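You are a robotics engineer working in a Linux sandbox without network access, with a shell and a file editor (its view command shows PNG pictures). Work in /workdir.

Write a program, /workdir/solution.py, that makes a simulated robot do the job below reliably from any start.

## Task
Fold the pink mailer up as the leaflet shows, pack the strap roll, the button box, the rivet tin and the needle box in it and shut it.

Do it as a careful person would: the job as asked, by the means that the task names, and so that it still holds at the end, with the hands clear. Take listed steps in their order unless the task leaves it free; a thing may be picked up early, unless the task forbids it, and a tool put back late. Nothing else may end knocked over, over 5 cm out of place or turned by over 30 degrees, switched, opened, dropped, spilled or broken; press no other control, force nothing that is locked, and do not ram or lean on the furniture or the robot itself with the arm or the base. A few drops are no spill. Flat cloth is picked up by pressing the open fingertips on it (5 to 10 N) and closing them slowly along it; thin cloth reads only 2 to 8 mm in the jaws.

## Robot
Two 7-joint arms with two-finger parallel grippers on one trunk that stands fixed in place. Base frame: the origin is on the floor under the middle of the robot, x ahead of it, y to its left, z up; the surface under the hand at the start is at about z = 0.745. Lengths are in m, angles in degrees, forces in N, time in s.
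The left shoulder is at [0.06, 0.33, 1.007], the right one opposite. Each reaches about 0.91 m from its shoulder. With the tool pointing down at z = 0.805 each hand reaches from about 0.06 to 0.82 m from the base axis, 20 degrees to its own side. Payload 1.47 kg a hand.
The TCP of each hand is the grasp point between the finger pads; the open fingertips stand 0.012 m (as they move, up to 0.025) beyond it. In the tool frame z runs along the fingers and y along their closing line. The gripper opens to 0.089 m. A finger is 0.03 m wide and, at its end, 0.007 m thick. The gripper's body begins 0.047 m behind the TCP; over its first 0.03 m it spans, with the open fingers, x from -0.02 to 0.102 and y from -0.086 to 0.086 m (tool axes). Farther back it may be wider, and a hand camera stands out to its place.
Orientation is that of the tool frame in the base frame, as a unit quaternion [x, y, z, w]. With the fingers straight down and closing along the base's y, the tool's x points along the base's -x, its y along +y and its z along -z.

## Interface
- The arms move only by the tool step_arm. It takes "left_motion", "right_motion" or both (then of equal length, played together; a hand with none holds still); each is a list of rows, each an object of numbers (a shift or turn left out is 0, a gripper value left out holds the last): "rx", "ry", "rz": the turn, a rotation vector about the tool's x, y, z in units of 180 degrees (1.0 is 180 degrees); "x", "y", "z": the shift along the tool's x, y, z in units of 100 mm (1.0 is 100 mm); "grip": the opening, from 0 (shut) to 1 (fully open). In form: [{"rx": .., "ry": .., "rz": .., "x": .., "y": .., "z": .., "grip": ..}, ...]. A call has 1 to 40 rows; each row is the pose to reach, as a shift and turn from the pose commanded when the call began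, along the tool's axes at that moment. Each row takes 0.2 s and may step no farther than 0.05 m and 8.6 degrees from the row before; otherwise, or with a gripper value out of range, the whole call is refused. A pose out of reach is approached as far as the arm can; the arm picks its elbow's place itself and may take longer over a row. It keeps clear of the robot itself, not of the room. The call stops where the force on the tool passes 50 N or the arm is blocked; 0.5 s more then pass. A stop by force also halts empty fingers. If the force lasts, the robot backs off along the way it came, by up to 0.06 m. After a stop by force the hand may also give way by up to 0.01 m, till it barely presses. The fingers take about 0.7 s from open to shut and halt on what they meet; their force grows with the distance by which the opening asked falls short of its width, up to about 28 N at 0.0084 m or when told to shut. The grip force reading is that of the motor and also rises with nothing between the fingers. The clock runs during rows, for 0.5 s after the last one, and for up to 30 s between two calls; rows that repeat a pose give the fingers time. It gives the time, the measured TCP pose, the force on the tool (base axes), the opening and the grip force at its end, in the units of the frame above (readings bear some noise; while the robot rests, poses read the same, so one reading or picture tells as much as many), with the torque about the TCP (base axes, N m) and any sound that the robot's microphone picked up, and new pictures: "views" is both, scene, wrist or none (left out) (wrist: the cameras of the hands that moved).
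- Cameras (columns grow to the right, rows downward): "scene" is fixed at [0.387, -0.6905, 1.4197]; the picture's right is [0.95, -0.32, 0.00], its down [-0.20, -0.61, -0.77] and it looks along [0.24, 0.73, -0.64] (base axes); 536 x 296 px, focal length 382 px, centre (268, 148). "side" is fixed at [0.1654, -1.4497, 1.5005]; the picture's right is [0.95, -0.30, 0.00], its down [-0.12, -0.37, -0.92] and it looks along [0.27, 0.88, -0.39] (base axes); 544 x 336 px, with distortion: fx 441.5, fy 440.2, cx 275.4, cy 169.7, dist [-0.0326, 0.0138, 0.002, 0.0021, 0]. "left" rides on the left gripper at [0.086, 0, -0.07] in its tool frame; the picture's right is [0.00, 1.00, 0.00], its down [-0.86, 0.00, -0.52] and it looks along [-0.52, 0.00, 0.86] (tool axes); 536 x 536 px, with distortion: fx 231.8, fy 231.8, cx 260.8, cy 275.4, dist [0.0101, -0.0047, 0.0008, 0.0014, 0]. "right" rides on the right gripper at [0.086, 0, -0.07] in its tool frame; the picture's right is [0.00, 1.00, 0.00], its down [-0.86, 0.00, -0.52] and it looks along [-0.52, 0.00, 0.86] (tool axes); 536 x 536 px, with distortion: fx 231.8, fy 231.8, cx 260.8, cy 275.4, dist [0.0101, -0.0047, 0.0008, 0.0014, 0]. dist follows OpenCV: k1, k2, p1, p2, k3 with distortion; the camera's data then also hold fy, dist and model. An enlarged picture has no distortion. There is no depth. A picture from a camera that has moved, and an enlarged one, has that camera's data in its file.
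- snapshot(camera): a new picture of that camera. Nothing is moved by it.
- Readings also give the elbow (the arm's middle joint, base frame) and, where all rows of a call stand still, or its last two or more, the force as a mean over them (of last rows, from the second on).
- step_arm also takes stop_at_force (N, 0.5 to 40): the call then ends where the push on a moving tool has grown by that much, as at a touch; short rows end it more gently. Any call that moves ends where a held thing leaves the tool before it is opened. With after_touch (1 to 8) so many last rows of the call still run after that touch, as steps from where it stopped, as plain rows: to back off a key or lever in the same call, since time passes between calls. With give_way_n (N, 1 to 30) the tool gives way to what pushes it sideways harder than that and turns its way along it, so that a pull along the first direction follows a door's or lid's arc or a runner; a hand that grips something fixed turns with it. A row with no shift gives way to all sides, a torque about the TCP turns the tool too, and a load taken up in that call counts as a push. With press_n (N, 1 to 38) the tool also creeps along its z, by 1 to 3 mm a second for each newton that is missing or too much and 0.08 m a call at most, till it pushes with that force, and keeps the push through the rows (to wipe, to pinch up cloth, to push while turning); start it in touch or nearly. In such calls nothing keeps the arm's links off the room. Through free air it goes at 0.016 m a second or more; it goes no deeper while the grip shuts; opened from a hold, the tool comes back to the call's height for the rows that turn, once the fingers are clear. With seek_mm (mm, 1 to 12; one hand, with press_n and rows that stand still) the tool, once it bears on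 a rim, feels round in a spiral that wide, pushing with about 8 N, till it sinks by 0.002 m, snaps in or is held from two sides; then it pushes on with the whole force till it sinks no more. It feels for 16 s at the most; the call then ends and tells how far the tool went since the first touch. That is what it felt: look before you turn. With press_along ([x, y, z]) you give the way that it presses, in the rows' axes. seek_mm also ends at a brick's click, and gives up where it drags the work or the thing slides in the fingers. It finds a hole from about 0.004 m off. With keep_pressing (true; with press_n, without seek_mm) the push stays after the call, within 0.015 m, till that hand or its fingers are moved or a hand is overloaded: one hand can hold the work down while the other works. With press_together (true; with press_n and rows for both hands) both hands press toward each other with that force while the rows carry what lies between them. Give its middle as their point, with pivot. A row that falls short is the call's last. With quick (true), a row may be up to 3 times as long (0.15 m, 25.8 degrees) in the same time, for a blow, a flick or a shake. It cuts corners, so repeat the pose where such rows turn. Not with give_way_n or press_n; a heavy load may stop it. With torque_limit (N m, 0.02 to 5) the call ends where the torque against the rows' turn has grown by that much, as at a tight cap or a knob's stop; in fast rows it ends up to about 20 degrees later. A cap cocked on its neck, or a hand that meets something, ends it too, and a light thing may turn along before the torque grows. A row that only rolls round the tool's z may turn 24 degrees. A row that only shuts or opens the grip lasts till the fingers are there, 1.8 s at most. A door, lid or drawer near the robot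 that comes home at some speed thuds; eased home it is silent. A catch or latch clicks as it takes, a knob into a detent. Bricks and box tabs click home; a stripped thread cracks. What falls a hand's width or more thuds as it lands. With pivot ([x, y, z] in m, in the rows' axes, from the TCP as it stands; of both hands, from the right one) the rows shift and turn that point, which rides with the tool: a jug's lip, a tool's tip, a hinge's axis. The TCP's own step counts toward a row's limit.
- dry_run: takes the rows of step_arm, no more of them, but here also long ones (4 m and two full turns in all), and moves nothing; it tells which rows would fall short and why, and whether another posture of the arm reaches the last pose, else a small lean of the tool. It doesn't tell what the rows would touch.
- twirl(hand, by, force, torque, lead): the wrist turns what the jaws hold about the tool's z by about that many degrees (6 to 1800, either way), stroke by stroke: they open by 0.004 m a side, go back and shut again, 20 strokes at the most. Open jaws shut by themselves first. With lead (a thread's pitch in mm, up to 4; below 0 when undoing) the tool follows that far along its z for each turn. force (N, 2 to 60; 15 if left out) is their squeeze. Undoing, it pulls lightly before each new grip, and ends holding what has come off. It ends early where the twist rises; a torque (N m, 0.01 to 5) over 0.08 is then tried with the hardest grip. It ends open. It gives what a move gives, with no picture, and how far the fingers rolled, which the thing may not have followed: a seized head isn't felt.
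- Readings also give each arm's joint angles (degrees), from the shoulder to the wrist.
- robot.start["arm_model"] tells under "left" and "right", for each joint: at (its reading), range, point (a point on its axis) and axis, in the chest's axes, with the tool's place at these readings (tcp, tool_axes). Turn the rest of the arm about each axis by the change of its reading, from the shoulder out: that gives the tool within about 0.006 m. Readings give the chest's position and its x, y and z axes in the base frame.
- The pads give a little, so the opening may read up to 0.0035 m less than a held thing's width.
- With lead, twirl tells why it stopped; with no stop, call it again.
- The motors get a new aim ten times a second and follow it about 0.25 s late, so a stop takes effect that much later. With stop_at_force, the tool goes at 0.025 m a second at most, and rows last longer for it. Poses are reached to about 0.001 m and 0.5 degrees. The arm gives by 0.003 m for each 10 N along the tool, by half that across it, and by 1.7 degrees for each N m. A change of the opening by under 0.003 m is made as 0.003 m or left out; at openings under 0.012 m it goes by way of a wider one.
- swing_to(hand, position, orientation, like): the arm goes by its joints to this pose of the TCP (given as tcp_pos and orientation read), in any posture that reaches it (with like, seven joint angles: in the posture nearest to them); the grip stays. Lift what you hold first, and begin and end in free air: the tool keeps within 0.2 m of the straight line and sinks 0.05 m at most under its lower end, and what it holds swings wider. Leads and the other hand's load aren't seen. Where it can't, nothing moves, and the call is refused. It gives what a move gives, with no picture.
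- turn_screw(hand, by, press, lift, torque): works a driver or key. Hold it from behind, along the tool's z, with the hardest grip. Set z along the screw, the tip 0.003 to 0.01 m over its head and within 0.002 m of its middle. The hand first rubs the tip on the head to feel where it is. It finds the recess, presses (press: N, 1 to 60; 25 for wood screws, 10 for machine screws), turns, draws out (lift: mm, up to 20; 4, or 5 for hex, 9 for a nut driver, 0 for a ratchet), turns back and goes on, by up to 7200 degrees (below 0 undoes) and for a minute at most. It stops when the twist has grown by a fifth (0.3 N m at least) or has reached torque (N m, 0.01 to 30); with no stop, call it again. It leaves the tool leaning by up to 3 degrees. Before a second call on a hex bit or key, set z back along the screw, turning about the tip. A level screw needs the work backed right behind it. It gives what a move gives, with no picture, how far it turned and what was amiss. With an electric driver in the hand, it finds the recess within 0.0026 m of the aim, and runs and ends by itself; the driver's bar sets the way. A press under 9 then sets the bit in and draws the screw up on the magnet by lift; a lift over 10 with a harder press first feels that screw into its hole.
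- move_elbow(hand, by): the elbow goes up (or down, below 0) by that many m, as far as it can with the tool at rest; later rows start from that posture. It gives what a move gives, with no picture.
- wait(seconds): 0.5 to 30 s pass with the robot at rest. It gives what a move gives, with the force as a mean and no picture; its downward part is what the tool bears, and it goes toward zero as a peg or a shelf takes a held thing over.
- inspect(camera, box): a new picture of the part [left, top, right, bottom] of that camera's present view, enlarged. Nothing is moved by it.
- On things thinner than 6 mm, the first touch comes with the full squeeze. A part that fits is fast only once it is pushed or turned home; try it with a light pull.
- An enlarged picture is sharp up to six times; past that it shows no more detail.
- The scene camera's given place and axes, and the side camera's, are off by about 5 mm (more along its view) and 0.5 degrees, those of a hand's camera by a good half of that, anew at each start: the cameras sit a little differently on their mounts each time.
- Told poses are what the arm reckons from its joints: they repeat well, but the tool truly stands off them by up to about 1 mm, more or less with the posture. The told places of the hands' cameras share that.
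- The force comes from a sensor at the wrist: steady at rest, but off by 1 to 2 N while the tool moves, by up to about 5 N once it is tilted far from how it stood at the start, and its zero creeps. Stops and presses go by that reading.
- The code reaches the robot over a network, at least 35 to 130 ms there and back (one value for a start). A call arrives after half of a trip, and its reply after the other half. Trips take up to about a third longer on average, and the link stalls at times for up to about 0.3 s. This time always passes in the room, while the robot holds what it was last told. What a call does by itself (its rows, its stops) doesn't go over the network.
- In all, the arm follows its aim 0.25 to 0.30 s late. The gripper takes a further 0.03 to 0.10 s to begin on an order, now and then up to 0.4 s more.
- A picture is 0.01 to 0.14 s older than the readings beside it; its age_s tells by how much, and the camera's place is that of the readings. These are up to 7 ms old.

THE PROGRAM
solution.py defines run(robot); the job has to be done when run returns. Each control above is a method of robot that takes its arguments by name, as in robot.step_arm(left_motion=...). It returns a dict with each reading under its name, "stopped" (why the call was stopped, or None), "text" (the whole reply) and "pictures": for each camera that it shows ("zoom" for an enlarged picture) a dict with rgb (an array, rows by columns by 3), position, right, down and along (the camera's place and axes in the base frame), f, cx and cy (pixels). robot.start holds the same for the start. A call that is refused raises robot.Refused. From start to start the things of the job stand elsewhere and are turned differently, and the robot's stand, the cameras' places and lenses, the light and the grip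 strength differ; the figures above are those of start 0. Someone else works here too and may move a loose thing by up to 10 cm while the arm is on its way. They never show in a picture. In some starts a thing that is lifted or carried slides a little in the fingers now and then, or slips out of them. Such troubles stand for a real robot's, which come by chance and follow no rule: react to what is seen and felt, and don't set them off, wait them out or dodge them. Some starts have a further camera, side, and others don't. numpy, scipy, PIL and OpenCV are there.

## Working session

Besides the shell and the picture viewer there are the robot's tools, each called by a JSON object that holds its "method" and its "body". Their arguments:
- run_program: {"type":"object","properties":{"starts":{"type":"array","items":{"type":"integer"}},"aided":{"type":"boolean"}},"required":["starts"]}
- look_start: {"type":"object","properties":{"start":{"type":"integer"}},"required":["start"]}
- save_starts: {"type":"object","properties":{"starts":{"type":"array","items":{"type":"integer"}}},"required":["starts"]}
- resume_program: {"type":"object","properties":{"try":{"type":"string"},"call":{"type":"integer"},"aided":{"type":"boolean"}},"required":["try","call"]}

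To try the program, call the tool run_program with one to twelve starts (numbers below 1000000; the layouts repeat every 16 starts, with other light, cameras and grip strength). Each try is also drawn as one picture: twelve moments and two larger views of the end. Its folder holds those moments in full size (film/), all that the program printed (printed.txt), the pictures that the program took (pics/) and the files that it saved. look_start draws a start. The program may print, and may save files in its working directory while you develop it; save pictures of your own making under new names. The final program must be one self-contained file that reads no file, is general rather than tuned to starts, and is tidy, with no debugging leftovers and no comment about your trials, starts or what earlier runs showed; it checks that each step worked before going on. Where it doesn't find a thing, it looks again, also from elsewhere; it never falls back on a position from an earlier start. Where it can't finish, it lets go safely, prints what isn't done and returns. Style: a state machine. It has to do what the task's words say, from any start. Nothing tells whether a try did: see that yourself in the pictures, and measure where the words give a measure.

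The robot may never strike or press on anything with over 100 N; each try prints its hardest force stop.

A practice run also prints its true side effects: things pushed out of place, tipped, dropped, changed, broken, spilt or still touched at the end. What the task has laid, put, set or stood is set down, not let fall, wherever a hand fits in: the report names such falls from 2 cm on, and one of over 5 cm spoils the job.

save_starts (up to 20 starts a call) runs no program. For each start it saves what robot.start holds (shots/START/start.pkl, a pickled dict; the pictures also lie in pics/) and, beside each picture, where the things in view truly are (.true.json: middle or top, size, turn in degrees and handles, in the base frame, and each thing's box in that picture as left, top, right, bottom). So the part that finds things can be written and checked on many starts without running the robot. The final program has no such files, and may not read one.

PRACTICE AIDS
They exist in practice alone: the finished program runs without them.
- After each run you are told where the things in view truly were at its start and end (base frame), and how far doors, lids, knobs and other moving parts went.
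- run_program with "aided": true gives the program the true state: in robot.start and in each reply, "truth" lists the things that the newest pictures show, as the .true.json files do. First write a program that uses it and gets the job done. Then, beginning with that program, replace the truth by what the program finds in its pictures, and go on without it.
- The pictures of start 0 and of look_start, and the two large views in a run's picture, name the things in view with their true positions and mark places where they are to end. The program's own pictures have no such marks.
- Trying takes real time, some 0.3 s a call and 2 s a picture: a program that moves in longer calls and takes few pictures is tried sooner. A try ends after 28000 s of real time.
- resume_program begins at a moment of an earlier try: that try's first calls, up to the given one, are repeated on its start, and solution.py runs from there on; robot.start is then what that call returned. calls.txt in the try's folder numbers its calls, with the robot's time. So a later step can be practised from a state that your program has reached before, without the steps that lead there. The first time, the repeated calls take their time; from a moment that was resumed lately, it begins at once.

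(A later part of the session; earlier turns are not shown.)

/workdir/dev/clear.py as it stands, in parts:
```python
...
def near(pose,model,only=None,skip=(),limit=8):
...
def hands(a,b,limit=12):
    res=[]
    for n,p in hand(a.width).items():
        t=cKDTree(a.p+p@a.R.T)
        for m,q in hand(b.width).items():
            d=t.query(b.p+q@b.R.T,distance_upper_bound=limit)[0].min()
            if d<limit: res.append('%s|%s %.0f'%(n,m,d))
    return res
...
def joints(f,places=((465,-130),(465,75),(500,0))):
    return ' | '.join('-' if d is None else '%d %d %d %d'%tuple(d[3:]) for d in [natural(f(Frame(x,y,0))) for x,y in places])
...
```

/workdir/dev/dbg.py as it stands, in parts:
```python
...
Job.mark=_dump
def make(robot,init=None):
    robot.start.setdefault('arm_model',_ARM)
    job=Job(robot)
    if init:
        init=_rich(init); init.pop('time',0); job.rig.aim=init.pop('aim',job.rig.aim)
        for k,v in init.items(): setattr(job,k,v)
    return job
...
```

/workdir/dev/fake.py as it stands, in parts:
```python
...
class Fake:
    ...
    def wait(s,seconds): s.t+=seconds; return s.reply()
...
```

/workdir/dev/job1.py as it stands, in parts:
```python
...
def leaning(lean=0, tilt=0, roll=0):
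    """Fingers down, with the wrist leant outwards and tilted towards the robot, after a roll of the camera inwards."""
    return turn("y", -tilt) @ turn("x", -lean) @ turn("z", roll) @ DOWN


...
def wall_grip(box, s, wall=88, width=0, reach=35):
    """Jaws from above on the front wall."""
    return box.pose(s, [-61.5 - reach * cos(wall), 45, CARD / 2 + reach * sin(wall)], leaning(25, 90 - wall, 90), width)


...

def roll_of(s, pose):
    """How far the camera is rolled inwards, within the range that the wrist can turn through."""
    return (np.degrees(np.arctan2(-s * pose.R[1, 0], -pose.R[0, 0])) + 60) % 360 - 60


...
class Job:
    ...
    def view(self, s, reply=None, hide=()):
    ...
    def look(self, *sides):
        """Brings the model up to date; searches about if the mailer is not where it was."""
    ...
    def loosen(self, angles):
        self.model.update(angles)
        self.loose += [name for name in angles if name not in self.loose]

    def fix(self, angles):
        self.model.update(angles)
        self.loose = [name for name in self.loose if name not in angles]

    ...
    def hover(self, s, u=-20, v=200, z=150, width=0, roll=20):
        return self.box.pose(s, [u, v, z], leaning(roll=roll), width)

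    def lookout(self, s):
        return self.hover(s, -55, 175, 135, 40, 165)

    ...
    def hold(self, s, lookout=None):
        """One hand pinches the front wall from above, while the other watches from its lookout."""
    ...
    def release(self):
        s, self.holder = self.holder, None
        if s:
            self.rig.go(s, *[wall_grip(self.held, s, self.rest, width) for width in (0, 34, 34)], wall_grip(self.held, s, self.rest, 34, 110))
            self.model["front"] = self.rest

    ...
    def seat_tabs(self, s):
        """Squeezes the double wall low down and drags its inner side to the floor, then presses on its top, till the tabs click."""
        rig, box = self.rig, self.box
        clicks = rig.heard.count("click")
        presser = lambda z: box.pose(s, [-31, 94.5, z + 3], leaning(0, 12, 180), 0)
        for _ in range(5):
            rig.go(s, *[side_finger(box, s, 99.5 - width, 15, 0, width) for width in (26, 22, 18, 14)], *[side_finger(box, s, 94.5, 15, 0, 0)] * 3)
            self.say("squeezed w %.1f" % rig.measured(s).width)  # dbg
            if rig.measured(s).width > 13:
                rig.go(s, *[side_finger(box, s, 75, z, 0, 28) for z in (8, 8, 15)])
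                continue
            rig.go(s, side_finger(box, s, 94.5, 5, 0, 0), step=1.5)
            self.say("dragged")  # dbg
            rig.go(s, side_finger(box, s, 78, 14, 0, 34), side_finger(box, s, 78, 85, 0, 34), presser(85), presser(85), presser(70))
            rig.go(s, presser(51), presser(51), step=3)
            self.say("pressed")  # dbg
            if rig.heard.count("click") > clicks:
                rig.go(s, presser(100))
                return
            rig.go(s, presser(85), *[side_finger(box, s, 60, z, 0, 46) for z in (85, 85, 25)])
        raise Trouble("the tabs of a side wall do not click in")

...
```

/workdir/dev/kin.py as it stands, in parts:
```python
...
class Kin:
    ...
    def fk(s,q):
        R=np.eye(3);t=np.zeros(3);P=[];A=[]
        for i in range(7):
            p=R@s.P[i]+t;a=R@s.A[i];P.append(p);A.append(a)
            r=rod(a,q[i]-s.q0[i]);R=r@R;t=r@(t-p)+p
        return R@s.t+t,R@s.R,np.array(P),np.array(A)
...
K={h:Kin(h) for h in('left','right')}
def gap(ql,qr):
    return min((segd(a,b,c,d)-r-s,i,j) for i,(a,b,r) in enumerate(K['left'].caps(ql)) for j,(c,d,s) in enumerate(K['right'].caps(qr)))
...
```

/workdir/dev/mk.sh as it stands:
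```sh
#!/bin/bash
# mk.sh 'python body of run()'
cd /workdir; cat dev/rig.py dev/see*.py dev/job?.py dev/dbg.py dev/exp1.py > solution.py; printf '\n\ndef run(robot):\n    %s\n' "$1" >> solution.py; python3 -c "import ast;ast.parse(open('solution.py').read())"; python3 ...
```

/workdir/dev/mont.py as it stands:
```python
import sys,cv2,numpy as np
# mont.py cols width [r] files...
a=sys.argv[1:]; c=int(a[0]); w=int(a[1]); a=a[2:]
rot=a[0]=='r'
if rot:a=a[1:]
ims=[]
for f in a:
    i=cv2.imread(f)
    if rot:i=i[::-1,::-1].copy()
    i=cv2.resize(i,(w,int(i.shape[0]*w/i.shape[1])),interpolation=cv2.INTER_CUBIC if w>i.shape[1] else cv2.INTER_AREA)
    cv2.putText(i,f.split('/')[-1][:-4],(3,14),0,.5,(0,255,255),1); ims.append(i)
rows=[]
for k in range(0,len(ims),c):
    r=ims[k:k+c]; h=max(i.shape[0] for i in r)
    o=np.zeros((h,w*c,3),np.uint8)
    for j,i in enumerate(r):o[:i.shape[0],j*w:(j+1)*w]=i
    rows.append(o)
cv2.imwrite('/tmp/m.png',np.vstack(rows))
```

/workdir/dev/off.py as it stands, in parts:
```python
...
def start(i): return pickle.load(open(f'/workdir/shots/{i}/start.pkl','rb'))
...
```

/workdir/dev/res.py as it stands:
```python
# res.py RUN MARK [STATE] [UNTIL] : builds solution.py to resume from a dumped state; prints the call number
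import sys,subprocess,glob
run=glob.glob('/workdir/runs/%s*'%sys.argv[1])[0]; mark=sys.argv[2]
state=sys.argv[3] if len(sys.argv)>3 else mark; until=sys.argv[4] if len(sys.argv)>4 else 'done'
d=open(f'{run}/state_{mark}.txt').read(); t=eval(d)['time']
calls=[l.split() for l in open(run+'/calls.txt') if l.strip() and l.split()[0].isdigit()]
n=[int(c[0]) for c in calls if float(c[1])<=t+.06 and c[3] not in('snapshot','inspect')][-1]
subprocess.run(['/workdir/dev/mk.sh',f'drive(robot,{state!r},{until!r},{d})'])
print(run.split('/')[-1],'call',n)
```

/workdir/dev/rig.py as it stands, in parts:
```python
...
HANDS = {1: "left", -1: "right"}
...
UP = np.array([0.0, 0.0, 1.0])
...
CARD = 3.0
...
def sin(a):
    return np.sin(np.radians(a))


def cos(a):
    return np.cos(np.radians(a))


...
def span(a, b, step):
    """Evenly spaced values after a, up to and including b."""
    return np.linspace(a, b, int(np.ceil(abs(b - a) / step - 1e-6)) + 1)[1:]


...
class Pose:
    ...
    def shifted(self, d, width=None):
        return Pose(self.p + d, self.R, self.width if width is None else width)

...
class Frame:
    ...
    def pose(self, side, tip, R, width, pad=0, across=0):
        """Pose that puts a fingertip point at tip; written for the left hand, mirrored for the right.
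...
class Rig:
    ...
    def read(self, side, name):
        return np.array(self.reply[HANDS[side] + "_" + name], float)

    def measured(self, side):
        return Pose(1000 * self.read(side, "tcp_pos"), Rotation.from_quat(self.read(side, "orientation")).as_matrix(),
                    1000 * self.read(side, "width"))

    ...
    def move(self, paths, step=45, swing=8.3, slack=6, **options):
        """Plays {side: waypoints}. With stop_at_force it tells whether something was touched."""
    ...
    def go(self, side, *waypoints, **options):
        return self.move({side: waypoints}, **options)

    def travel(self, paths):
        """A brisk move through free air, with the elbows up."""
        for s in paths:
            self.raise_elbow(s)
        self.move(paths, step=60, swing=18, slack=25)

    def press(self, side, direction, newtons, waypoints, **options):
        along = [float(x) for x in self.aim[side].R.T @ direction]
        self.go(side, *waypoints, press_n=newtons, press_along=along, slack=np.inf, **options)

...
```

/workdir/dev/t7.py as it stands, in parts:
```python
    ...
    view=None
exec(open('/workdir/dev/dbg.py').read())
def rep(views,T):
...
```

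View /tmp/m.png

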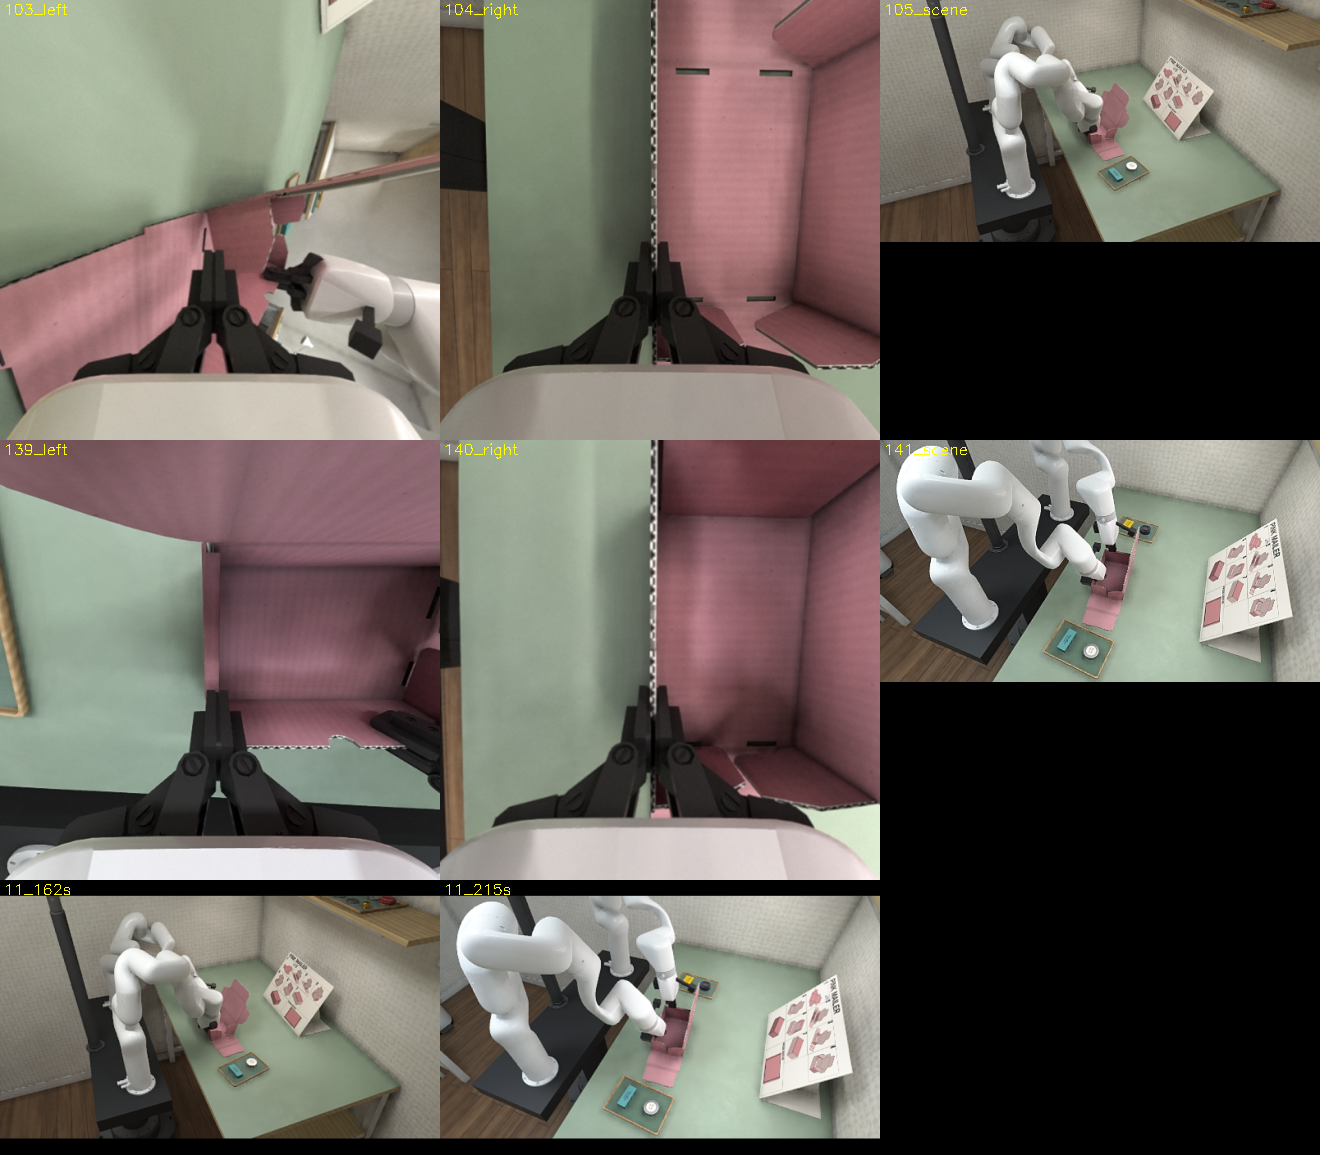

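```bash
cd /workdir; cat dev/kin.py | cut -c1-220; python3 - <<'E'
import sys; sys.path.insert(0,'/workdir/dev')
from kin import *
ql=np.radians([-53.,  61.,  75., 134.,  65.,  -2., -52.]); qr=np.radians([   4.,    6.,   17.,  144.,   48.,   30., -115.])
print(K['left'].fk(ql)[2].round(3)); print(K['right'].fk(qr)[2].round(3)); print(gap(ql,qr))
E
python3 dev/mont.py 2 640 runs/053_start3/pics/105_scene.png runs/053_start3/film/10* runs/053_start3/film/09* runs/053_start3/pics/000_scene.png
```

```text
import numpy as np,pickle
from scipy.spatial.transform import Rotation as Rot
M=pickle.load(open('/workdir/shots/0/start.pkl','rb'))['arm_model']
CH=np.array([0,0,1.007])
def rod(a,t):
    K=np.array([[0,-a[2],a[1]],[a[2],0,-a[0]],[-a[1],a[0],0]]); return np.eye(3)+np.sin(t)*K+(1-np.cos(t))*K@K
class Kin:
    def __init__(s,h):
        m=M[h]; s.q0=np.radians(m['at']); s.P=np.array(m['point'])+CH; s.A=np.array(m['axis']); s.A/=np.linalg.norm(s.A,axis=1)[:,None]
        s.t=np.array(m['tcp'])+CH; s.R=Rot.from_matrix(np.array(m['tool_axes']).T).as_matrix(); s.lim=np.radians(m['range'])
    def fk(s,q):
        R=np.eye(3);t=np.zeros(3);P=[];A=[]
        for i in range(7):
            p=R@s.P[i]+t;a=R@s.A[i];P.append(p);A.append(a)
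            r=rod(a,q[i]-s.q0[i]);R=r@R;t=r@(t-p)+p
        return R@s.t+t,R@s.R,np.array(P),np.array(A)
    def ik(s,p,R,q,n=60,up=.02):
        q=q.copy()
        for k in range(n):
            t,r,P,A=s.fk(q)
            e=np.r_[p-t,.25*Rot.from_matrix(R@r.T).as_rotvec()]
            J=np.vstack([np.cross(A,t-P).T,.25*A.T])
            if np.linalg.norm(e)<2e-4 and k>2:break
            Ji=J.T@np.linalg.inv(J@J.T+1e-4*np.eye(6))
            g=np.zeros(7);g[:3]=np.cross(A[:3],P[3]-P[:3])[:,2]*up*10
            g+=np.clip(s.lim[:,0]+.25-q,0,1)*.3-np.clip(q-s.lim[:,1]+.25,0,1)*.3
            dq=Ji@e+(np.eye(7)-Ji@J)@g*(k<n-10)
            q=np.clip(q+dq*min(1,.2/max(1e-9,abs(dq).max())),s.lim[:,0]+.03,s.lim[:,1]-.03)
        return q,np.linalg.norm(e)
    def caps(s,q):
        t,R,P,A=s.fk(q)
        return [(P[1],P[2],.06),(P[2],P[3],.06),(P[3],P[4]-A[4]*np.sign(A[4]@(P[4]-P[3]))*.25,.055),(P[4]-A[4]*np.sign(A[4]@(P[4]-P[3]))*.25,P[4],.048),(P[4],t-R[:,2]*.24,.05),(t-R[:,2]*.24,t-R[:,2]*.13,.045),
          (t+R@[0,.022,-.08],t+R@[0,.022,-.13],.037),(t+R@[0,-.022,-.08],t+R@[0,-.022,-.13],.037),(t+R@[0,0,-.04],t+R@[0,0,.01],.018),(t+R@[.09,0,-.079],t+R@[.04,0,-.115],.018)]
def segd(a,b,c,d):
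    t=np.linspace(0,1,9)[:,None]
    return np.linalg.norm((a+(b-a)*t)[:,None]-(c+(d-c)*t)[None],axis=2).min()
K={h:Kin(h) for h in('left','right')}
def gap(ql,qr):
    return min((segd(a,b,c,d)-r-s,i,j) for i,(a,b,r) in enumerate(K['left'].caps(ql)) for j,(c,d,s) in enumerate(K['right'].caps(qr)))
def orient(z,x):
    z=np.array(z,float);z/=np.linalg.norm(z);x=np.array(x,float);x-=z*(x@z);x/=np.linalg.norm(x);return np.column_stack([x,np.cross(z,x),z])
[[0.06  0.33  1.007]
 [0.06  0.33  1.007]
 [0.214 0.535 1.149]
 [0.259 0.509 1.137]
 [0.417 0.238 0.981]
 [0.417 0.238 0.981]
 [0.478 0.203 0.879]]
[[ 0.06  -0.33   1.007]
 [ 0.06  -0.33   1.007]
 [ 0.091 -0.328  1.298]
 [ 0.139 -0.309  1.293]
 [ 0.36  -0.216  1.036]
 [ 0.36  -0.216  1.036]
 [ 0.43  -0.2    0.937]]
(np.float64(0.18412549591197636), 8, 9)
```

View /tmp/m.png

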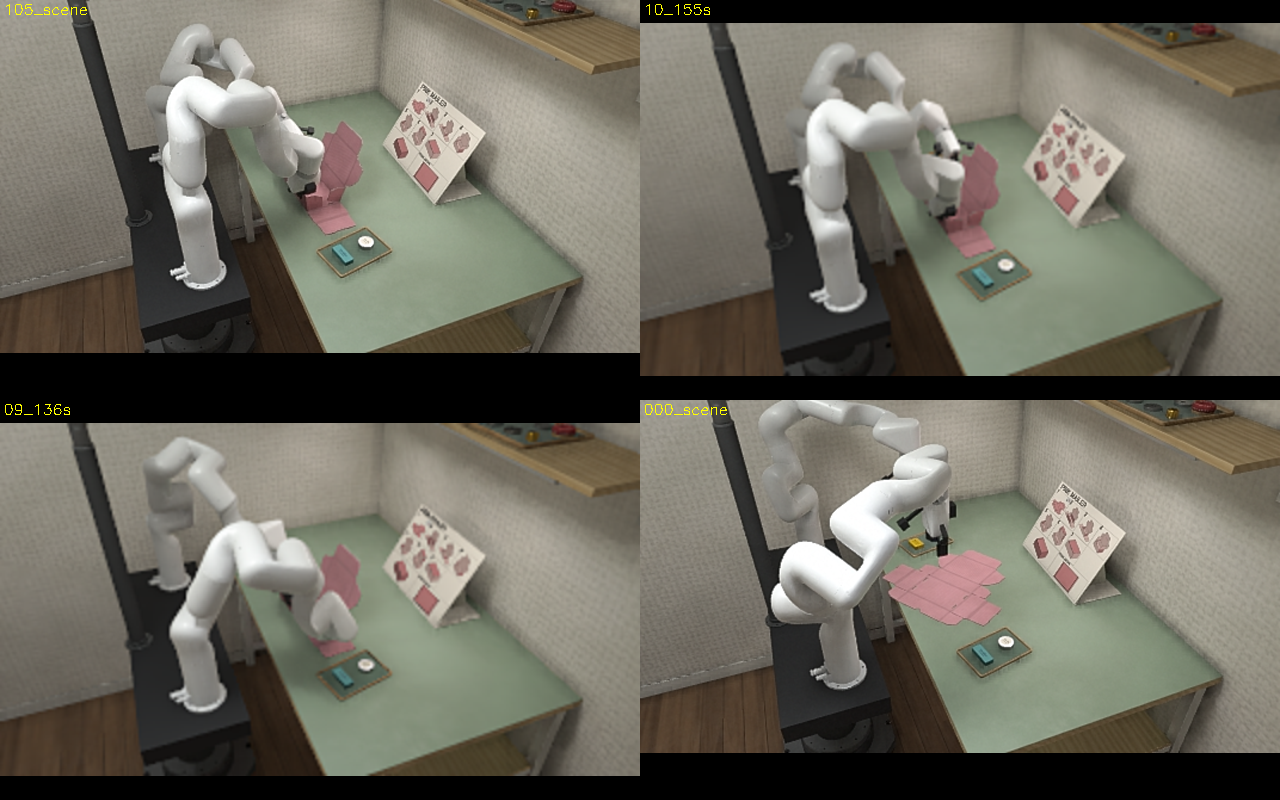

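```bash
cd /workdir; python3 - <<'E'
s=open('dev/job1.py').read()
s=s.replace('''presser(85), presser(85), presser(70))
            rig.go(s, presser(51), presser(51), step=3)
''','''presser(85), presser(85), presser(70), presser(65), presser(62))
            rig.press(s, -UP, 27, [presser(62)] * 8)
''')
s=s.replace('''def roll_of(s, pose):''','''def lid_chain(lid, tuck, along_lid, along_tuck=None):
    """Point on the outside of the lid, or of its tuck flap, and the outward normal there."""
    way = lambda a: np.array([-sin(a), 0, cos(a)])
    normal = way(lid - 90 if along_tuck is None else lid + tuck - 90)
    return [62.3, 0, 64.5] + along_lid * way(lid) + (along_tuck or 0) * way(lid + tuck) + CARD / 2 * normal, normal


def wing_folder(box, s, wing, gap=0):
    """Jaws from the side: the near fingertip sweeps the wing round while the far finger backs the upright lid."""
    R = leaning(70, 0, 90)
    way, normal = np.array([-sin(wing), cos(wing), 0]), np.array([cos(wing), sin(wing), 0])
    tip = [63.5, 87, 128] + 36 * way + (np.abs(normal @ R[:, :2]) @ [15, 3.5] + CARD / 2 + gap) * normal + [3.5, 0, 0]
    return box.pose(s, tip, R, max(65 + np.interp(wing, [95, 125], [6, 0]) - tip[0], 14 if wing < 90 else 0), 1)


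def tuck_grip(box, s, lid, tuck, width=0, v=58):
    """Level jaws from the side on the tuck flap, with the camera towards its crease."""
    point, normal = lid_chain(lid, tuck, 120, 28)
    R = np.column_stack([np.cross(-normal, [0, -1, 0]), -normal, [0, -1, 0]])
    return box.pose(s, point - CARD / 2 * normal + [0, v, 0], R, width)


def box_backer(box, s, gap=0):
    """Shut fingers behind the middle of the back wall."""
    return box.pose(s, [64 + 14.5 + gap, 5, 40], leaning(35, -25, 180), 0)


def tuck_driver(box, s, lid, tuck, reach, tilt=0, width=80, gap=0):
    """Open jaws astride the lid's front crease, with the near fingertip on the outside of the tuck flap."""
    point, normal = lid_chain(lid, tuck, 120, reach)
    R = leaning(0, tilt, 90)
    return box.pose(s, point + gap * normal - np.interp(lid + tuck - tilt, [80, 100], [7, 0]) * R[:, 1], R, width, 1)


def lid_presser(box, s, lid, reach, tilt, width, gap=0):
    """The same jaws with the far fingertip on top of the lid."""
    point, normal = lid_chain(lid, 0, reach)
    return box.pose(s, point + gap * normal, leaning(0, tilt, 90), width, -1)


def roll_of(s, pose):''')
s=s.rstrip()+'''

    def wings(self):
        """Folds each wing of the lid almost flat on to it, so that it stays square."""
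        rig = self.rig
        for s in (self.worker, -self.worker):
            name = HANDS[s] + " wing"
            self.hold(-s)
            box = self.box
            ready = wing_folder(box, s, 0, 14)
            clear = ready.shifted(box.R @ [0, 60 * s, 10])
            rig.travel({s: [self.hover(s, -20, 215, 140, 14, 100), clear]})
            rig.go(s, ready, *[wing_folder(box, s, a) for a in span(0, 90, 10)])
            self.say("wing 90")  # dbg
            rig.go(s, *[wing_folder(box, s, a) for a in span(90, 168, 8)])
            rig.wait(3)
            self.say("wing over w %.1f" % rig.measured(s).width)  # dbg
            rig.go(s, *[wing_folder(box, s, a, 3) for a in span(168, 80, 12)], wing_folder(box, s, 80, 70))
            self.loosen({name: 92, "lid": 0})
            rig.travel({s: [self.hover(s, -20, 215, 140, 40, 100), self.lookout(s)]})
            self.look(s, -s)
        return "tuck"

    def tuck(self):
        """Pinches the tuck flap from the side and rolls it forwards, which creases both it and the lid."""
        rig, s = self.rig, self.worker
        self.release()
        rig.travel({-s: [self.lookout(-s)]})
        self.look(s, -s)
        box, lid = self.box, self.model["lid"]
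        rig.travel({s: [self.hover(s, -20, 215, 170, 40, 220), tuck_grip(box, s, lid, 0, 40, 150)]})
        rig.go(s, tuck_grip(box, s, lid, 0, 40), *[tuck_grip(box, s, lid, 0, width) for width in (22, 12, 0, 0)])
        self.say("pinched w %.1f" % rig.measured(s).width)  # dbg
        for a, b in ((0, .33), (.33, .66), (.66, 1)):
            rig.go(s, *[tuck_grip(box, s, lid + (55 - lid) * t, 85 * t) for t in span(a, b, .05)])
            self.say("rolled %.2f" % b)  # dbg
        rig.wait(3)
        rig.go(s, *[tuck_grip(box, s, 55 - 23 * t, 85 - 37 * t) for t in span(0, 1, .125)], tuck_grip(box, s, 32, 48, 24), tuck_grip(box, s, 32, 48, 24),
               tuck_grip(box, s, 32, 48, 24, 150))
        self.loosen({"lid": 32, "tuck": 48})
        rig.travel({s: [self.hover(s, -20, 215, 170, 40, 180), self.lookout(s)]})
        self.look(s, -s)
        return "shut"
'''
open('dev/job1.py','w').write(s)
d=open('dev/dbg.py').read()
d=d.replace("def make(robot,init=None):\n","""class _Spy:
    def __init__(s,robot): s.r=robot; s.start=robot.start; s.Refused=robot.Refused; s.q=[robot.start[h+'_joint angles'] for h in('left','right')]
    def __getattr__(s,name):
        def f(**k):
            import pickle,sys
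            r=getattr(s.r,name)(**k)
            if name in('step_arm','move_elbow','swing_to'):
                fr=sys._getframe(); names=[]
                while fr: names.append(fr.f_code.co_name); fr=fr.f_back
                q=[r[h+'_joint angles'] for h in('left','right')]
                pickle.dump(dict(name=name,k=k,q0=s.q,q=q,t=r['time'],stopped=r['stopped'],where=[n for n in names if hasattr(Job,n)][:3],f=[r[h+'_contact_force'] for h in('left','right')]),open('spy.pkl','ab')); s.q=q
            return r
        return f
def make(robot,init=None):
    robot=_Spy(robot)
""")
open('dev/dbg.py','w').write(d)
E
cat > /tmp/c2.py <<'E'
import sys; sys.path.insert(0,"/workdir/dev")
from clear import *
BOX=dict(M,front=89,back=89,**{f'{h} {n}':90 for h in('left','right') for n in('outer','top','inner','front ear','back ear')})
for w in (0,20,45,70,90,110,135,155,168):
    p=wing_folder(B,1,w); print('wing',w,round(p.width),near(p,{**BOX,'left wing':w},limit=5),hands(p,wall_grip(B,-1)),joints(lambda b:wing_folder(b,1,w)))
BOX.update({'left wing':95,'right wing':95})
for l,t,w in((0,0,40),(0,0,3),(18,28,3),(36,56,3),(55,85,3),(32,48,24)):
    p=tuck_grip(B,1,l,t,w); print('tuck',l,t,near(p,{**BOX,'lid':l,'tuck':t},limit=5),round(roll_of(1,p)),joints(lambda b:tuck_grip(b,1,l,t,w)))
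A=box_backer(B,-1); print('backer',near(A,{**BOX,'lid':25,'tuck':47}),joints(lambda b:box_backer(b,1)))
for a in((32,47,32),(48,58,32),(55,72,28),(58,90,25),(61,105,25,3,70),(66,106,25,8,58),(70,105,25,13,48)):
    p=tuck_driver(B,1,*a); print('drive',a,near(p,{**BOX,'lid':a[0],'tuck':a[1]}),hands(p,A),joints(lambda b:tuck_driver(b,1,*a)))
for a in((70,75,13,48),(76,80,13,52),(82,85,13,52),(90,90,13,52)):
    p=lid_presser(B,1,*a); print('press',a,near(p,{**BOX,'lid':a[0],'tuck':177-a[0]}),hands(p,A))
E
python3 /tmp/c2.py
```

```text
wing 0 14 ['f+/left wing -1'] [] 116 87 66 -139 | 115 67 82 -142 | 110 74 76 -139
wing 20 14 ['f+/left wing 0'] [] 118 88 66 -140 | 117 67 81 -143 | 112 74 76 -140
wing 45 24 ['f+/left wing 0'] [] 120 89 65 -141 | 120 67 81 -144 | 115 75 76 -140
wing 70 35 ['f+/left wing -0'] [] 120 90 64 -141 | 121 69 80 -144 | 116 76 75 -141
wing 90 40 ['f+/left wing 0'] [] 120 92 63 -141 | 122 70 79 -144 | 117 77 74 -141
wing 110 37 ['f+/left wing 0', 'f-/lid 3', 'f-/left wing 3'] [] 119 93 62 -141 | 123 71 78 -144 | 117 79 73 -141
wing 135 29 ['f+/left wing 0', 'f-/lid -1', 'f-/left wing 0'] [] 118 94 61 -140 | 123 73 77 -144 | 117 80 72 -140
wing 155 19 ['f+/left wing 1', 'f-/lid -1', 'f-/left wing -1'] [] 116 94 60 -140 | 123 74 76 -143 | 115 81 71 -140
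wing 168 11 ['f+/left wing 1', 'f-/lid -1', 'f-/left wing -0', 'knuckle/lid 2', 'knuckle/left wing 2'] [] 115 95 60 -139 | 122 74 76 -143 | 114 81 71 -139
tuck 0 0 [] 0 117 103 79 -144 | 120 81 95 -144 | 114 90 89 -142
tuck 0 0 ['f+/tuck 3', 'f-/tuck -0'] 0 117 103 79 -144 | 120 81 95 -144 | 114 90 89 -142
tuck 18 28 ['f+/tuck 2', 'f-/tuck -1'] 0 128 106 80 163 | 131 80 95 163 | 126 90 89 165
tuck 36 56 ['f+/tuck 1', 'f-/tuck -1'] 0 134 109 81 110 | 138 78 94 109 | 132 90 89 112
tuck 55 85 ['f+/tuck 0', 'f+/left wing 3', 'f-/tuck -0', 'cam/table 21'] 0 135 110 84 54 | 138 77 93 54 | 133 90 89 56
tuck 32 48 [] 0 133 108 81 123 | 137 78 94 123 | 132 90 89 125
backer ['f+/back -0', 'f-/back 1'] 75 47 64 11 | 96 42 69 -5 | 81 43 70 2
drive (32, 47, 32) ['f+/tuck -1'] [] 78 0 69 -42 | 115 0 58 -58 | 97 0 63 -54
drive (48, 58, 32) ['f+/tuck -0'] [] 89 0 61 -40 | 124 0 51 -56 | 107 0 55 -51
drive (55, 72, 28) ['f+/tuck -1'] [] 91 0 58 -39 | 126 0 48 -56 | 109 0 52 -51
drive (58, 90, 25) ['f+/tuck 0'] [] 90 0 58 -40 | 126 0 47 -56 | 109 0 51 -52
drive (61, 105, 25, 3, 70) ['f+/tuck 1'] [] 94 -2 54 -37 | 129 -2 42 -54 | 112 -2 47 -49
drive (66, 106, 25, 8, 58) ['f+/tuck 1', 'f-/lid 4'] [] 100 -8 48 -32 | 135 -7 35 -48 | 118 -7 40 -44
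drive (70, 105, 25, 13, 48) ['f+/tuck 1', 'f-/lid -0'] [] 105 -15 42 -24 | 140 -15 29 -40 | 124 -15 34 -36
press (70, 75, 13, 48) ['f+/tuck 2', 'f-/lid -0'] []
press (76, 80, 13, 52) ['f-/lid -1'] []
press (82, 85, 13, 52) ['f-/lid -1'] []
press (90, 90, 13, 52) ['f-/lid -0'] []
```

```bash
cd /workdir; python3 - <<'E'
s=open('dev/job1.py').read()
s=s.replace("R = np.column_stack([np.cross(-normal, [0, -1, 0]), -normal, [0, -1, 0]])","R = np.column_stack([np.cross(normal, [0, -1, 0]), normal, [0, -1, 0]])")
s=s.rstrip()+'''

    def shut(self):
        """One hand backs the box while the other bends the tuck flap in behind the front wall and presses the lid down."""
        rig, s, box = self.rig, self.worker, self.box
        lid, tuck = self.model["lid"], self.model["tuck"]
        above = tuck_driver(box, s, lid, tuck, 32, gap=35)
        rig.travel({-s: [self.hover(-s, 60, 200, 130, 0, 180), box_backer(box, -s, 25).shifted(box.R @ [0, -50 * s, 50])], s: [self.hover(s, -40, 175, 215, 80, 120), above]})
        rig.move({-s: [box_backer(box, -s, 12), box_backer(box, -s, 4), box_backer(box, -s)], s: [tuck_driver(box, s, lid, tuck, 32, gap=gap) for gap in (20, 8, 2)]})
        self.mark("drive")  # dbg
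        for step in ((40, 52, 32), (48, 58, 32), (55, 72, 28), (58, 90, 25), (61, 105, 25, 3, 70), (66, 106, 25, 8, 58), (70, 105, 25, 13, 48)):
            rig.go(s, tuck_driver(box, s, *step), step=4)
            self.view(-s)  # dbg
            self.say("drive %s" % (step,))  # dbg
        for step in ((76, 80, 13, 56), (82, 85, 13, 58), (92, 90, 13, 58)):
            rig.go(s, lid_presser(box, s, *step), step=3)
            self.robot.snapshot(camera="scene")  # dbg
            self.say("press %s" % (step,))  # dbg
        rig.wait(15)
        self.say("held")  # dbg
        rig.move({s: [lid_presser(box, s, 90, 90, 13, 58, gap) for gap in (5, 15, 80)], -s: [box_backer(box, -s, 25).shifted(box.R @ [0, -50 * s, 50])]})
        self.model.update(lid=88, tuck=90)
        rig.travel({hand: [self.lookout(hand)] for hand in HANDS})
        rig.wait(10)
        self.look(*HANDS)
        return "done"
'''
open('dev/job1.py','w').write(s)
E
python3 /tmp/c2.py | grep ^tuck; python3 dev/res.py 053_start0 wings
```

```text
tuck 0 0 [] 180 117 103 79 35 | 120 81 95 35 | 114 90 89 37
tuck 0 0 ['f+/tuck -0', 'f-/tuck 3'] 180 117 103 79 35 | 120 81 95 35 | 114 90 89 37
tuck 18 28 ['f+/tuck -1', 'f-/tuck 2'] 180 128 106 80 -16 | 131 80 95 -16 | 126 90 89 -14
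tuck 36 56 ['f+/tuck -1', 'f-/tuck 1'] 180 134 109 81 -69 | 138 78 94 -70 | 133 90 89 -67
tuck 55 85 ['f+/tuck -0', 'f-/tuck 0', 'f-/left wing 3'] 180 135 110 84 -125 | 138 77 93 -126 | 133 90 89 -123
tuck 32 48 [] 180 133 108 81 -56 | 137 78 94 -56 | 132 90 89 -54
053_start0 call 199
```

{"method": "resume_program", "body": {"try": "053_start0", "call": 199, "aided": true}}

```text
start 0: the program ran to its end; ended at 437 s after 41 calls; force stops 1, the hardest at 58 N; side effects: order box flap is still touched; picture: runs/054_start0/film.png
truly, at the start (base frame, m): pink mailer middle [0.556, 0.065, 0.746], turned -90.0 degrees; strap roll middle [0.654, 0.399, 0.76], turned -93.0 degrees; pink mailer inside top [0.56, 0.065, 0.748], turned -90.0 degrees; button box middle [0.565, 0.408, 0.759], turned -99.0 degrees; rivet tin middle [0.653, -0.275, 0.759], turned -88.0 degrees; needle box middle [0.563, -0.274, 0.758], turned -93.0 degrees; pink mailer left front ear middle [0.464, 0.188, 0.746], turned to -0.0 degrees (shut 90.0, open 0.0); pink mailer front wall middle [0.463, 0.065, 0.746], turned to 0.0 degrees (shut 90.0, open 0.0); pink mailer left outer wall middle [0.556, 0.195, 0.746], turned to 0.0 degrees (shut 90.0, open 0.0); pink mailer left wall top middle [0.556, 0.23, 0.746], turned to 0.0 degrees (shut 90.0, open 0.0); pink mailer right front ear middle [0.464, -0.057, 0.746], turned to -0.0 degrees (shut 90.0, open 0.0); pink mailer left inner wall middle [0.556, 0.264, 0.746], turned to 0.0 degrees (shut 90.0, open 0.0); pink mailer right inner wall middle [0.555, -0.134, 0.746], turned to 0.0 degrees (shut 90.0, open 0.0); pink mailer right wall top middle [0.556, -0.1, 0.746], turned to 0.0 degrees (shut 90.0, open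 0.0); pink mailer right outer wall middle [0.556, -0.065, 0.746], turned to 0.0 degrees (shut 90.0, open 0.0); pink mailer left back ear middle [0.647, 0.187, 0.746], turned to 0.0 degrees (shut 90.0, open 0.0)
truly, at the end (base frame, m): pink mailer middle [0.491, 0.059, 0.752], turned -95.0 degrees; strap roll middle [0.523, 0.093, 0.766], turned -139.0 degrees; pink mailer inside top [0.495, 0.059, 0.754], turned -95.0 degrees; button box middle [0.472, 0.099, 0.761], turned 85.0 degrees; rivet tin middle [0.517, 0.025, 0.765], turned -51.0 degrees; needle box middle [0.469, 0.025, 0.761], turned -95.0 degrees; pink mailer left lid wing middle [0.496, 0.146, 0.853], turned to 90.5 degrees (shut 90.0, open 0.0); pink mailer tuck flap middle [0.448, 0.063, 0.896], turned to 89.3 degrees (shut 90.0, open 0.0); pink mailer left wall top middle [0.494, 0.155, 0.815], turned to 92.2 degrees (shut 90.0, open 0.0); pink mailer right lid wing middle [0.489, -0.049, 0.861], turned to 26.0 degrees (shut 90.0, open 0.0); pink mailer lid middle [0.507, 0.058, 0.867], turned to 32.7 degrees (shut 90.0, open 0.0); pink mailer left front ear middle [0.463, 0.157, 0.779], turned to 89.5 degrees (shut 90.0, open 0.0); pink mailer left inner wall middle [0.496, 0.151, 0.784], turned to 87.1 degrees (shut 90.0, open 0.0); pink mailer left outer wall middle [0.497, 0.158, 0.784], turned to 89.6 degrees (shut 90.0, open 0.0); pink mailer right wall top middle [0.477, -0.035, 0.815], turned to 95.7 degrees (shut 90.0, open 0.0); pink mailer left back ear middle [0.53, 0.151, 0.785], turned to 89.6 degrees (shut 90.0, open 0.0)
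truly, parts that move: pink mailer left front ear turns from 90 (shut) to 0 (open) degrees: -0 at the start, -0.1 to 168.5 on the way, 89.5 at the end; pink mailer front wall turns from 90 (shut) to 0 (open) degrees: 0 at the start, 0 to 134.2 on the way, 89.1 at the end; pink mailer left outer wall turns from 90 (shut) to 0 (open) degrees: 0 at the start, 0 to 90.4 on the way, 89.6 at the end; pink mailer left wall top turns from 90 (shut) to 0 (open) degrees: 0 at the start, 0 to 99.3 on the way, 92.2 at the end; pink mailer right front ear turns from 90 (shut) to 0 (open) degrees: -0 at the start, -0.1 to 164.4 on the way, 89.5 at the end; pink mailer left inner wall turns from 90 (shut) to 0 (open) degrees: 0 at the start, 0 to 108.2 on the way, 87.1 at the end; pink mailer right inner wall turns from 90 (shut) to 0 (open) degrees: 0 at the start, 0 to 108.6 on the way, 88 at the end; pink mailer right wall top turns from 90 (shut) to 0 (open) degrees: 0 at the start, 0 to 96.2 on the way, 95.7 at the end
   SHORT stopped in row 7 (left hand): the force on the tool passed its limit at 58 N (the readings are from after the stop); the commanded pose is now the measured one [array([ -44.,   33.,   35.,  130.,   67.,   82., -102.]), array([  1.,  -4.,  32., 132.,   3.,  52.,  22.])] [array([ 0.3, -0.3,  6.9]), array([-0.1,  0.6, -0.2])]
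TROUBLE a hand ran into something
```

```bash
cd /workdir; cat runs/054_start0/log.txt | sed -E 's/(lbe|lfe|rbe|rfe|li|lo|lt|ri|ro|rt)=[0-9-]+ //g' | cut -c1-220; python3 dev/mont.py 4 330 $(ls runs/054_start0/fit*.jpg | tail -9) $(ls runs/054_start0/pics/*.png | tail -3)
```

```text
== wings 370.4
373 SEEN 485.6 67.7 y-3.8 b=89 f=90 mis 0.01 | f=89 | 488 68 746 y-4 t0 | L -0.6 0.1 0.7 R -0.4 0.4 -0.7 
377 SEEN 482.3 66.9 y-3.5 b=89 f=89 mis 0.01 | b=89 f=89 | 486 68 748 y-4 t1 | L -0.8 0.1 0.3 R 0.5 0.8 2.2 
382 wing 90 | f=91 lw=72 | 487 66 750 y-5 t3 | L 1.0 4.2 -0.3 R -2.8 -1.9 4.7 
389 wing over w 11.8 | f=89 lw=167 | 487 64 747 y-5 t1 | L 0.3 2.8 -0.1 R -1.5 -2.8 4.7 
394 SEEN 483.1 67.0 y-4.9 b=91 f=90 lw=96 l=2 mis 0.03 | b=90 f=88 lw=96 | 485 68 747 y-4 t0 | L -0.6 0.6 0.5 R -1.2 0.7 3.6 
399 SEEN 487.0 68.7 y-4.5 b=90 f=90 lw=96 l=0 mis 0.01 | f=89 lw=96 | 485 68 746 y-4 t0 | L -0.7 0.2 0.6 R -0.5 -0.1 -0.5 
404 SEEN 488.6 68.5 y-5.2 b=90 f=90 lw=96 l=1 mis 0.02 | b=90 f=89 lw=91 | 488 67 747 y-5 t1 | L 0.1 0.7 2.6 R -0.5 0.1 -0.2 
409 wing 90 | f=91 lw=91 rw=53 | 489 70 750 y-4 t3 | L -1.0 3.4 3.7 R -0.1 -4.4 0.1 
415 wing over w 25.5 | f=90 l=2 rw=77 | 494 78 749 y1 t1 | L -0.9 9.7 4.9 R 0.8 -8.9 -0.8 
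420 SEEN 491.3 69.1 y-6.3 b=91 f=89 lw=96 l=8 rw=87 mis 0.06 | b=91 f=89 lw=91 rw=42 | 487 68 747 y-5 t0 | L -0.7 1.0 3.9 R -0.6 0.3 -0.2 
== tuck 420.2
423 SEEN 488.4 68.5 y-4.5 b=91 f=90 lw=95 l=-4 rw=66 mis 0.02 | f=89 lw=91 rw=42 | 487 68 746 y-5 t0 | L -0.3 -0.2 0.3 R -0.5 0.2 -0.2 
430 pinched w 3.0 | lw=91 l=-2 rw=42 | 487 62 748 y-5 t1 | L -0.7 0.6 -0.4 R -0.3 0.0 -0.2 
433 rolled 0.33 | lw=91 l=15 rw=42 t=27 | 493 61 747 y-5 t0 | L -0.1 1.5 0.9 R -0.3 -0.1 -0.3 
435 rolled 0.66 | lw=91 l=28 rw=38 t=61 | 492 60 749 y-5 t2 | L 4.8 0.8 16.4 R -0.4 0.1 -0.3 
437  | lw=90 l=32 rw=27 t=89 | 491 59 752 y-5 t5 | L 0.3 -0.3 6.9 R -0.1 0.6 -0.2 
```

View /tmp/m.png

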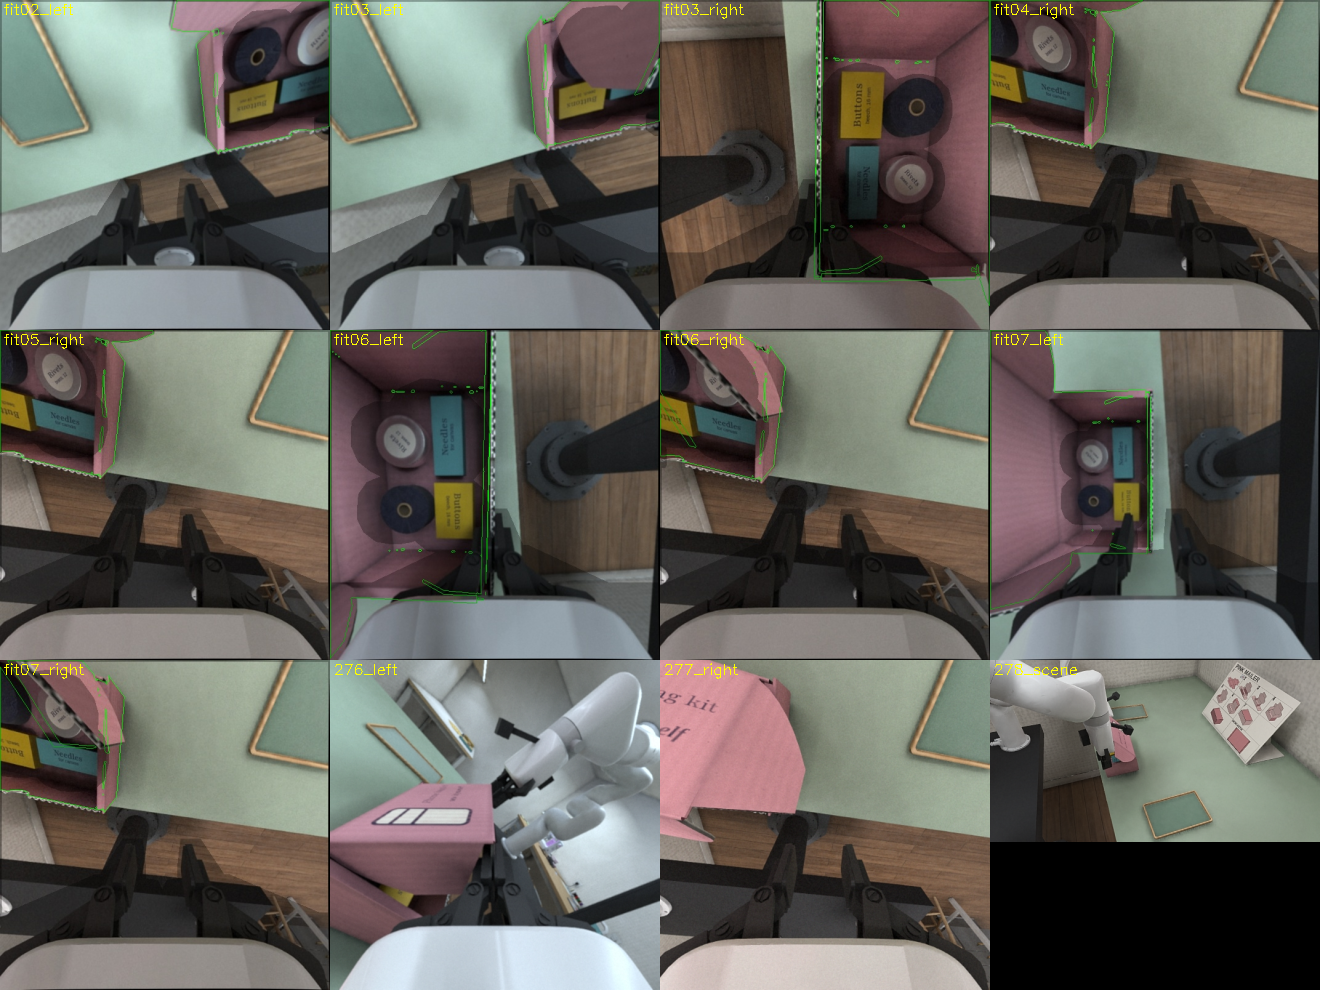

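```bash
cd /workdir; python3 - <<'E'
s=open('dev/job1.py').read()
s=s.replace('''    tip = [63.5, 87, 128] + 36 * way + (np.abs(normal @ R[:, :2]) @ [15, 3.5] + CARD / 2 + gap) * normal + [3.5, 0, 0]
''','''    reach, give = np.interp(wing, [110, 155], [45, 35]), np.interp(wing, [0, 20, 105, 135], [0, 5, 5, 0])
    tip = [63.5, 87, 113] + reach * way + (np.abs(normal @ R[:, :2]) @ [15, 3.5] + CARD / 2 + gap - give) * normal + [3.5, 0, 0]
''')
s=s.replace('''            rig.go(s, ready, *[wing_folder(box, s, a) for a in span(0, 90, 10)])
''','''            rig.move({s: [ready, *[wing_folder(box, s, a) for a in span(0, 40, 10)]], -s: [wall_grip(self.held, -s).shifted(-2 * UP)]})
            self.view(-s); self.say("wing 40")  # dbg
            rig.go(s, *[wing_folder(box, s, a) for a in span(40, 90, 10)])
            self.view(-s)  # dbg
''')
s=s.replace('''            self.loosen({name: 92, "lid": 0})
''','''            self.fix({name: 93})
''')
s=s.replace('''[wing_folder(box, s, a, 3) for a in span(168, 80, 12)], wing_folder(box, s, 80, 70))''','''[wing_folder(box, s, a, 6) for a in span(168, 90, 13)], wing_folder(box, s, 90, 70))''')
s=s.replace('''box, lid = self.box, self.model["lid"]''','''box, lid = self.box, self.model.get("lid", 0)''')
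open('dev/job1.py','w').write(s)
E
python3 dev/res.py 053_start0 wings
cat > dev/lg.sh <<'E'
#!/bin/bash
cat /workdir/runs/$1*/log.txt | sed -E 's/\b(lbe|lfe|rbe|rfe|li|lo|lt|ri|ro|rt)=[0-9-]+ //g; s/np.float64//g; s/array//g' | cut -c1-${2:-200}
E
chmod +x dev/lg.sh
```

```text
053_start0 call 199
```

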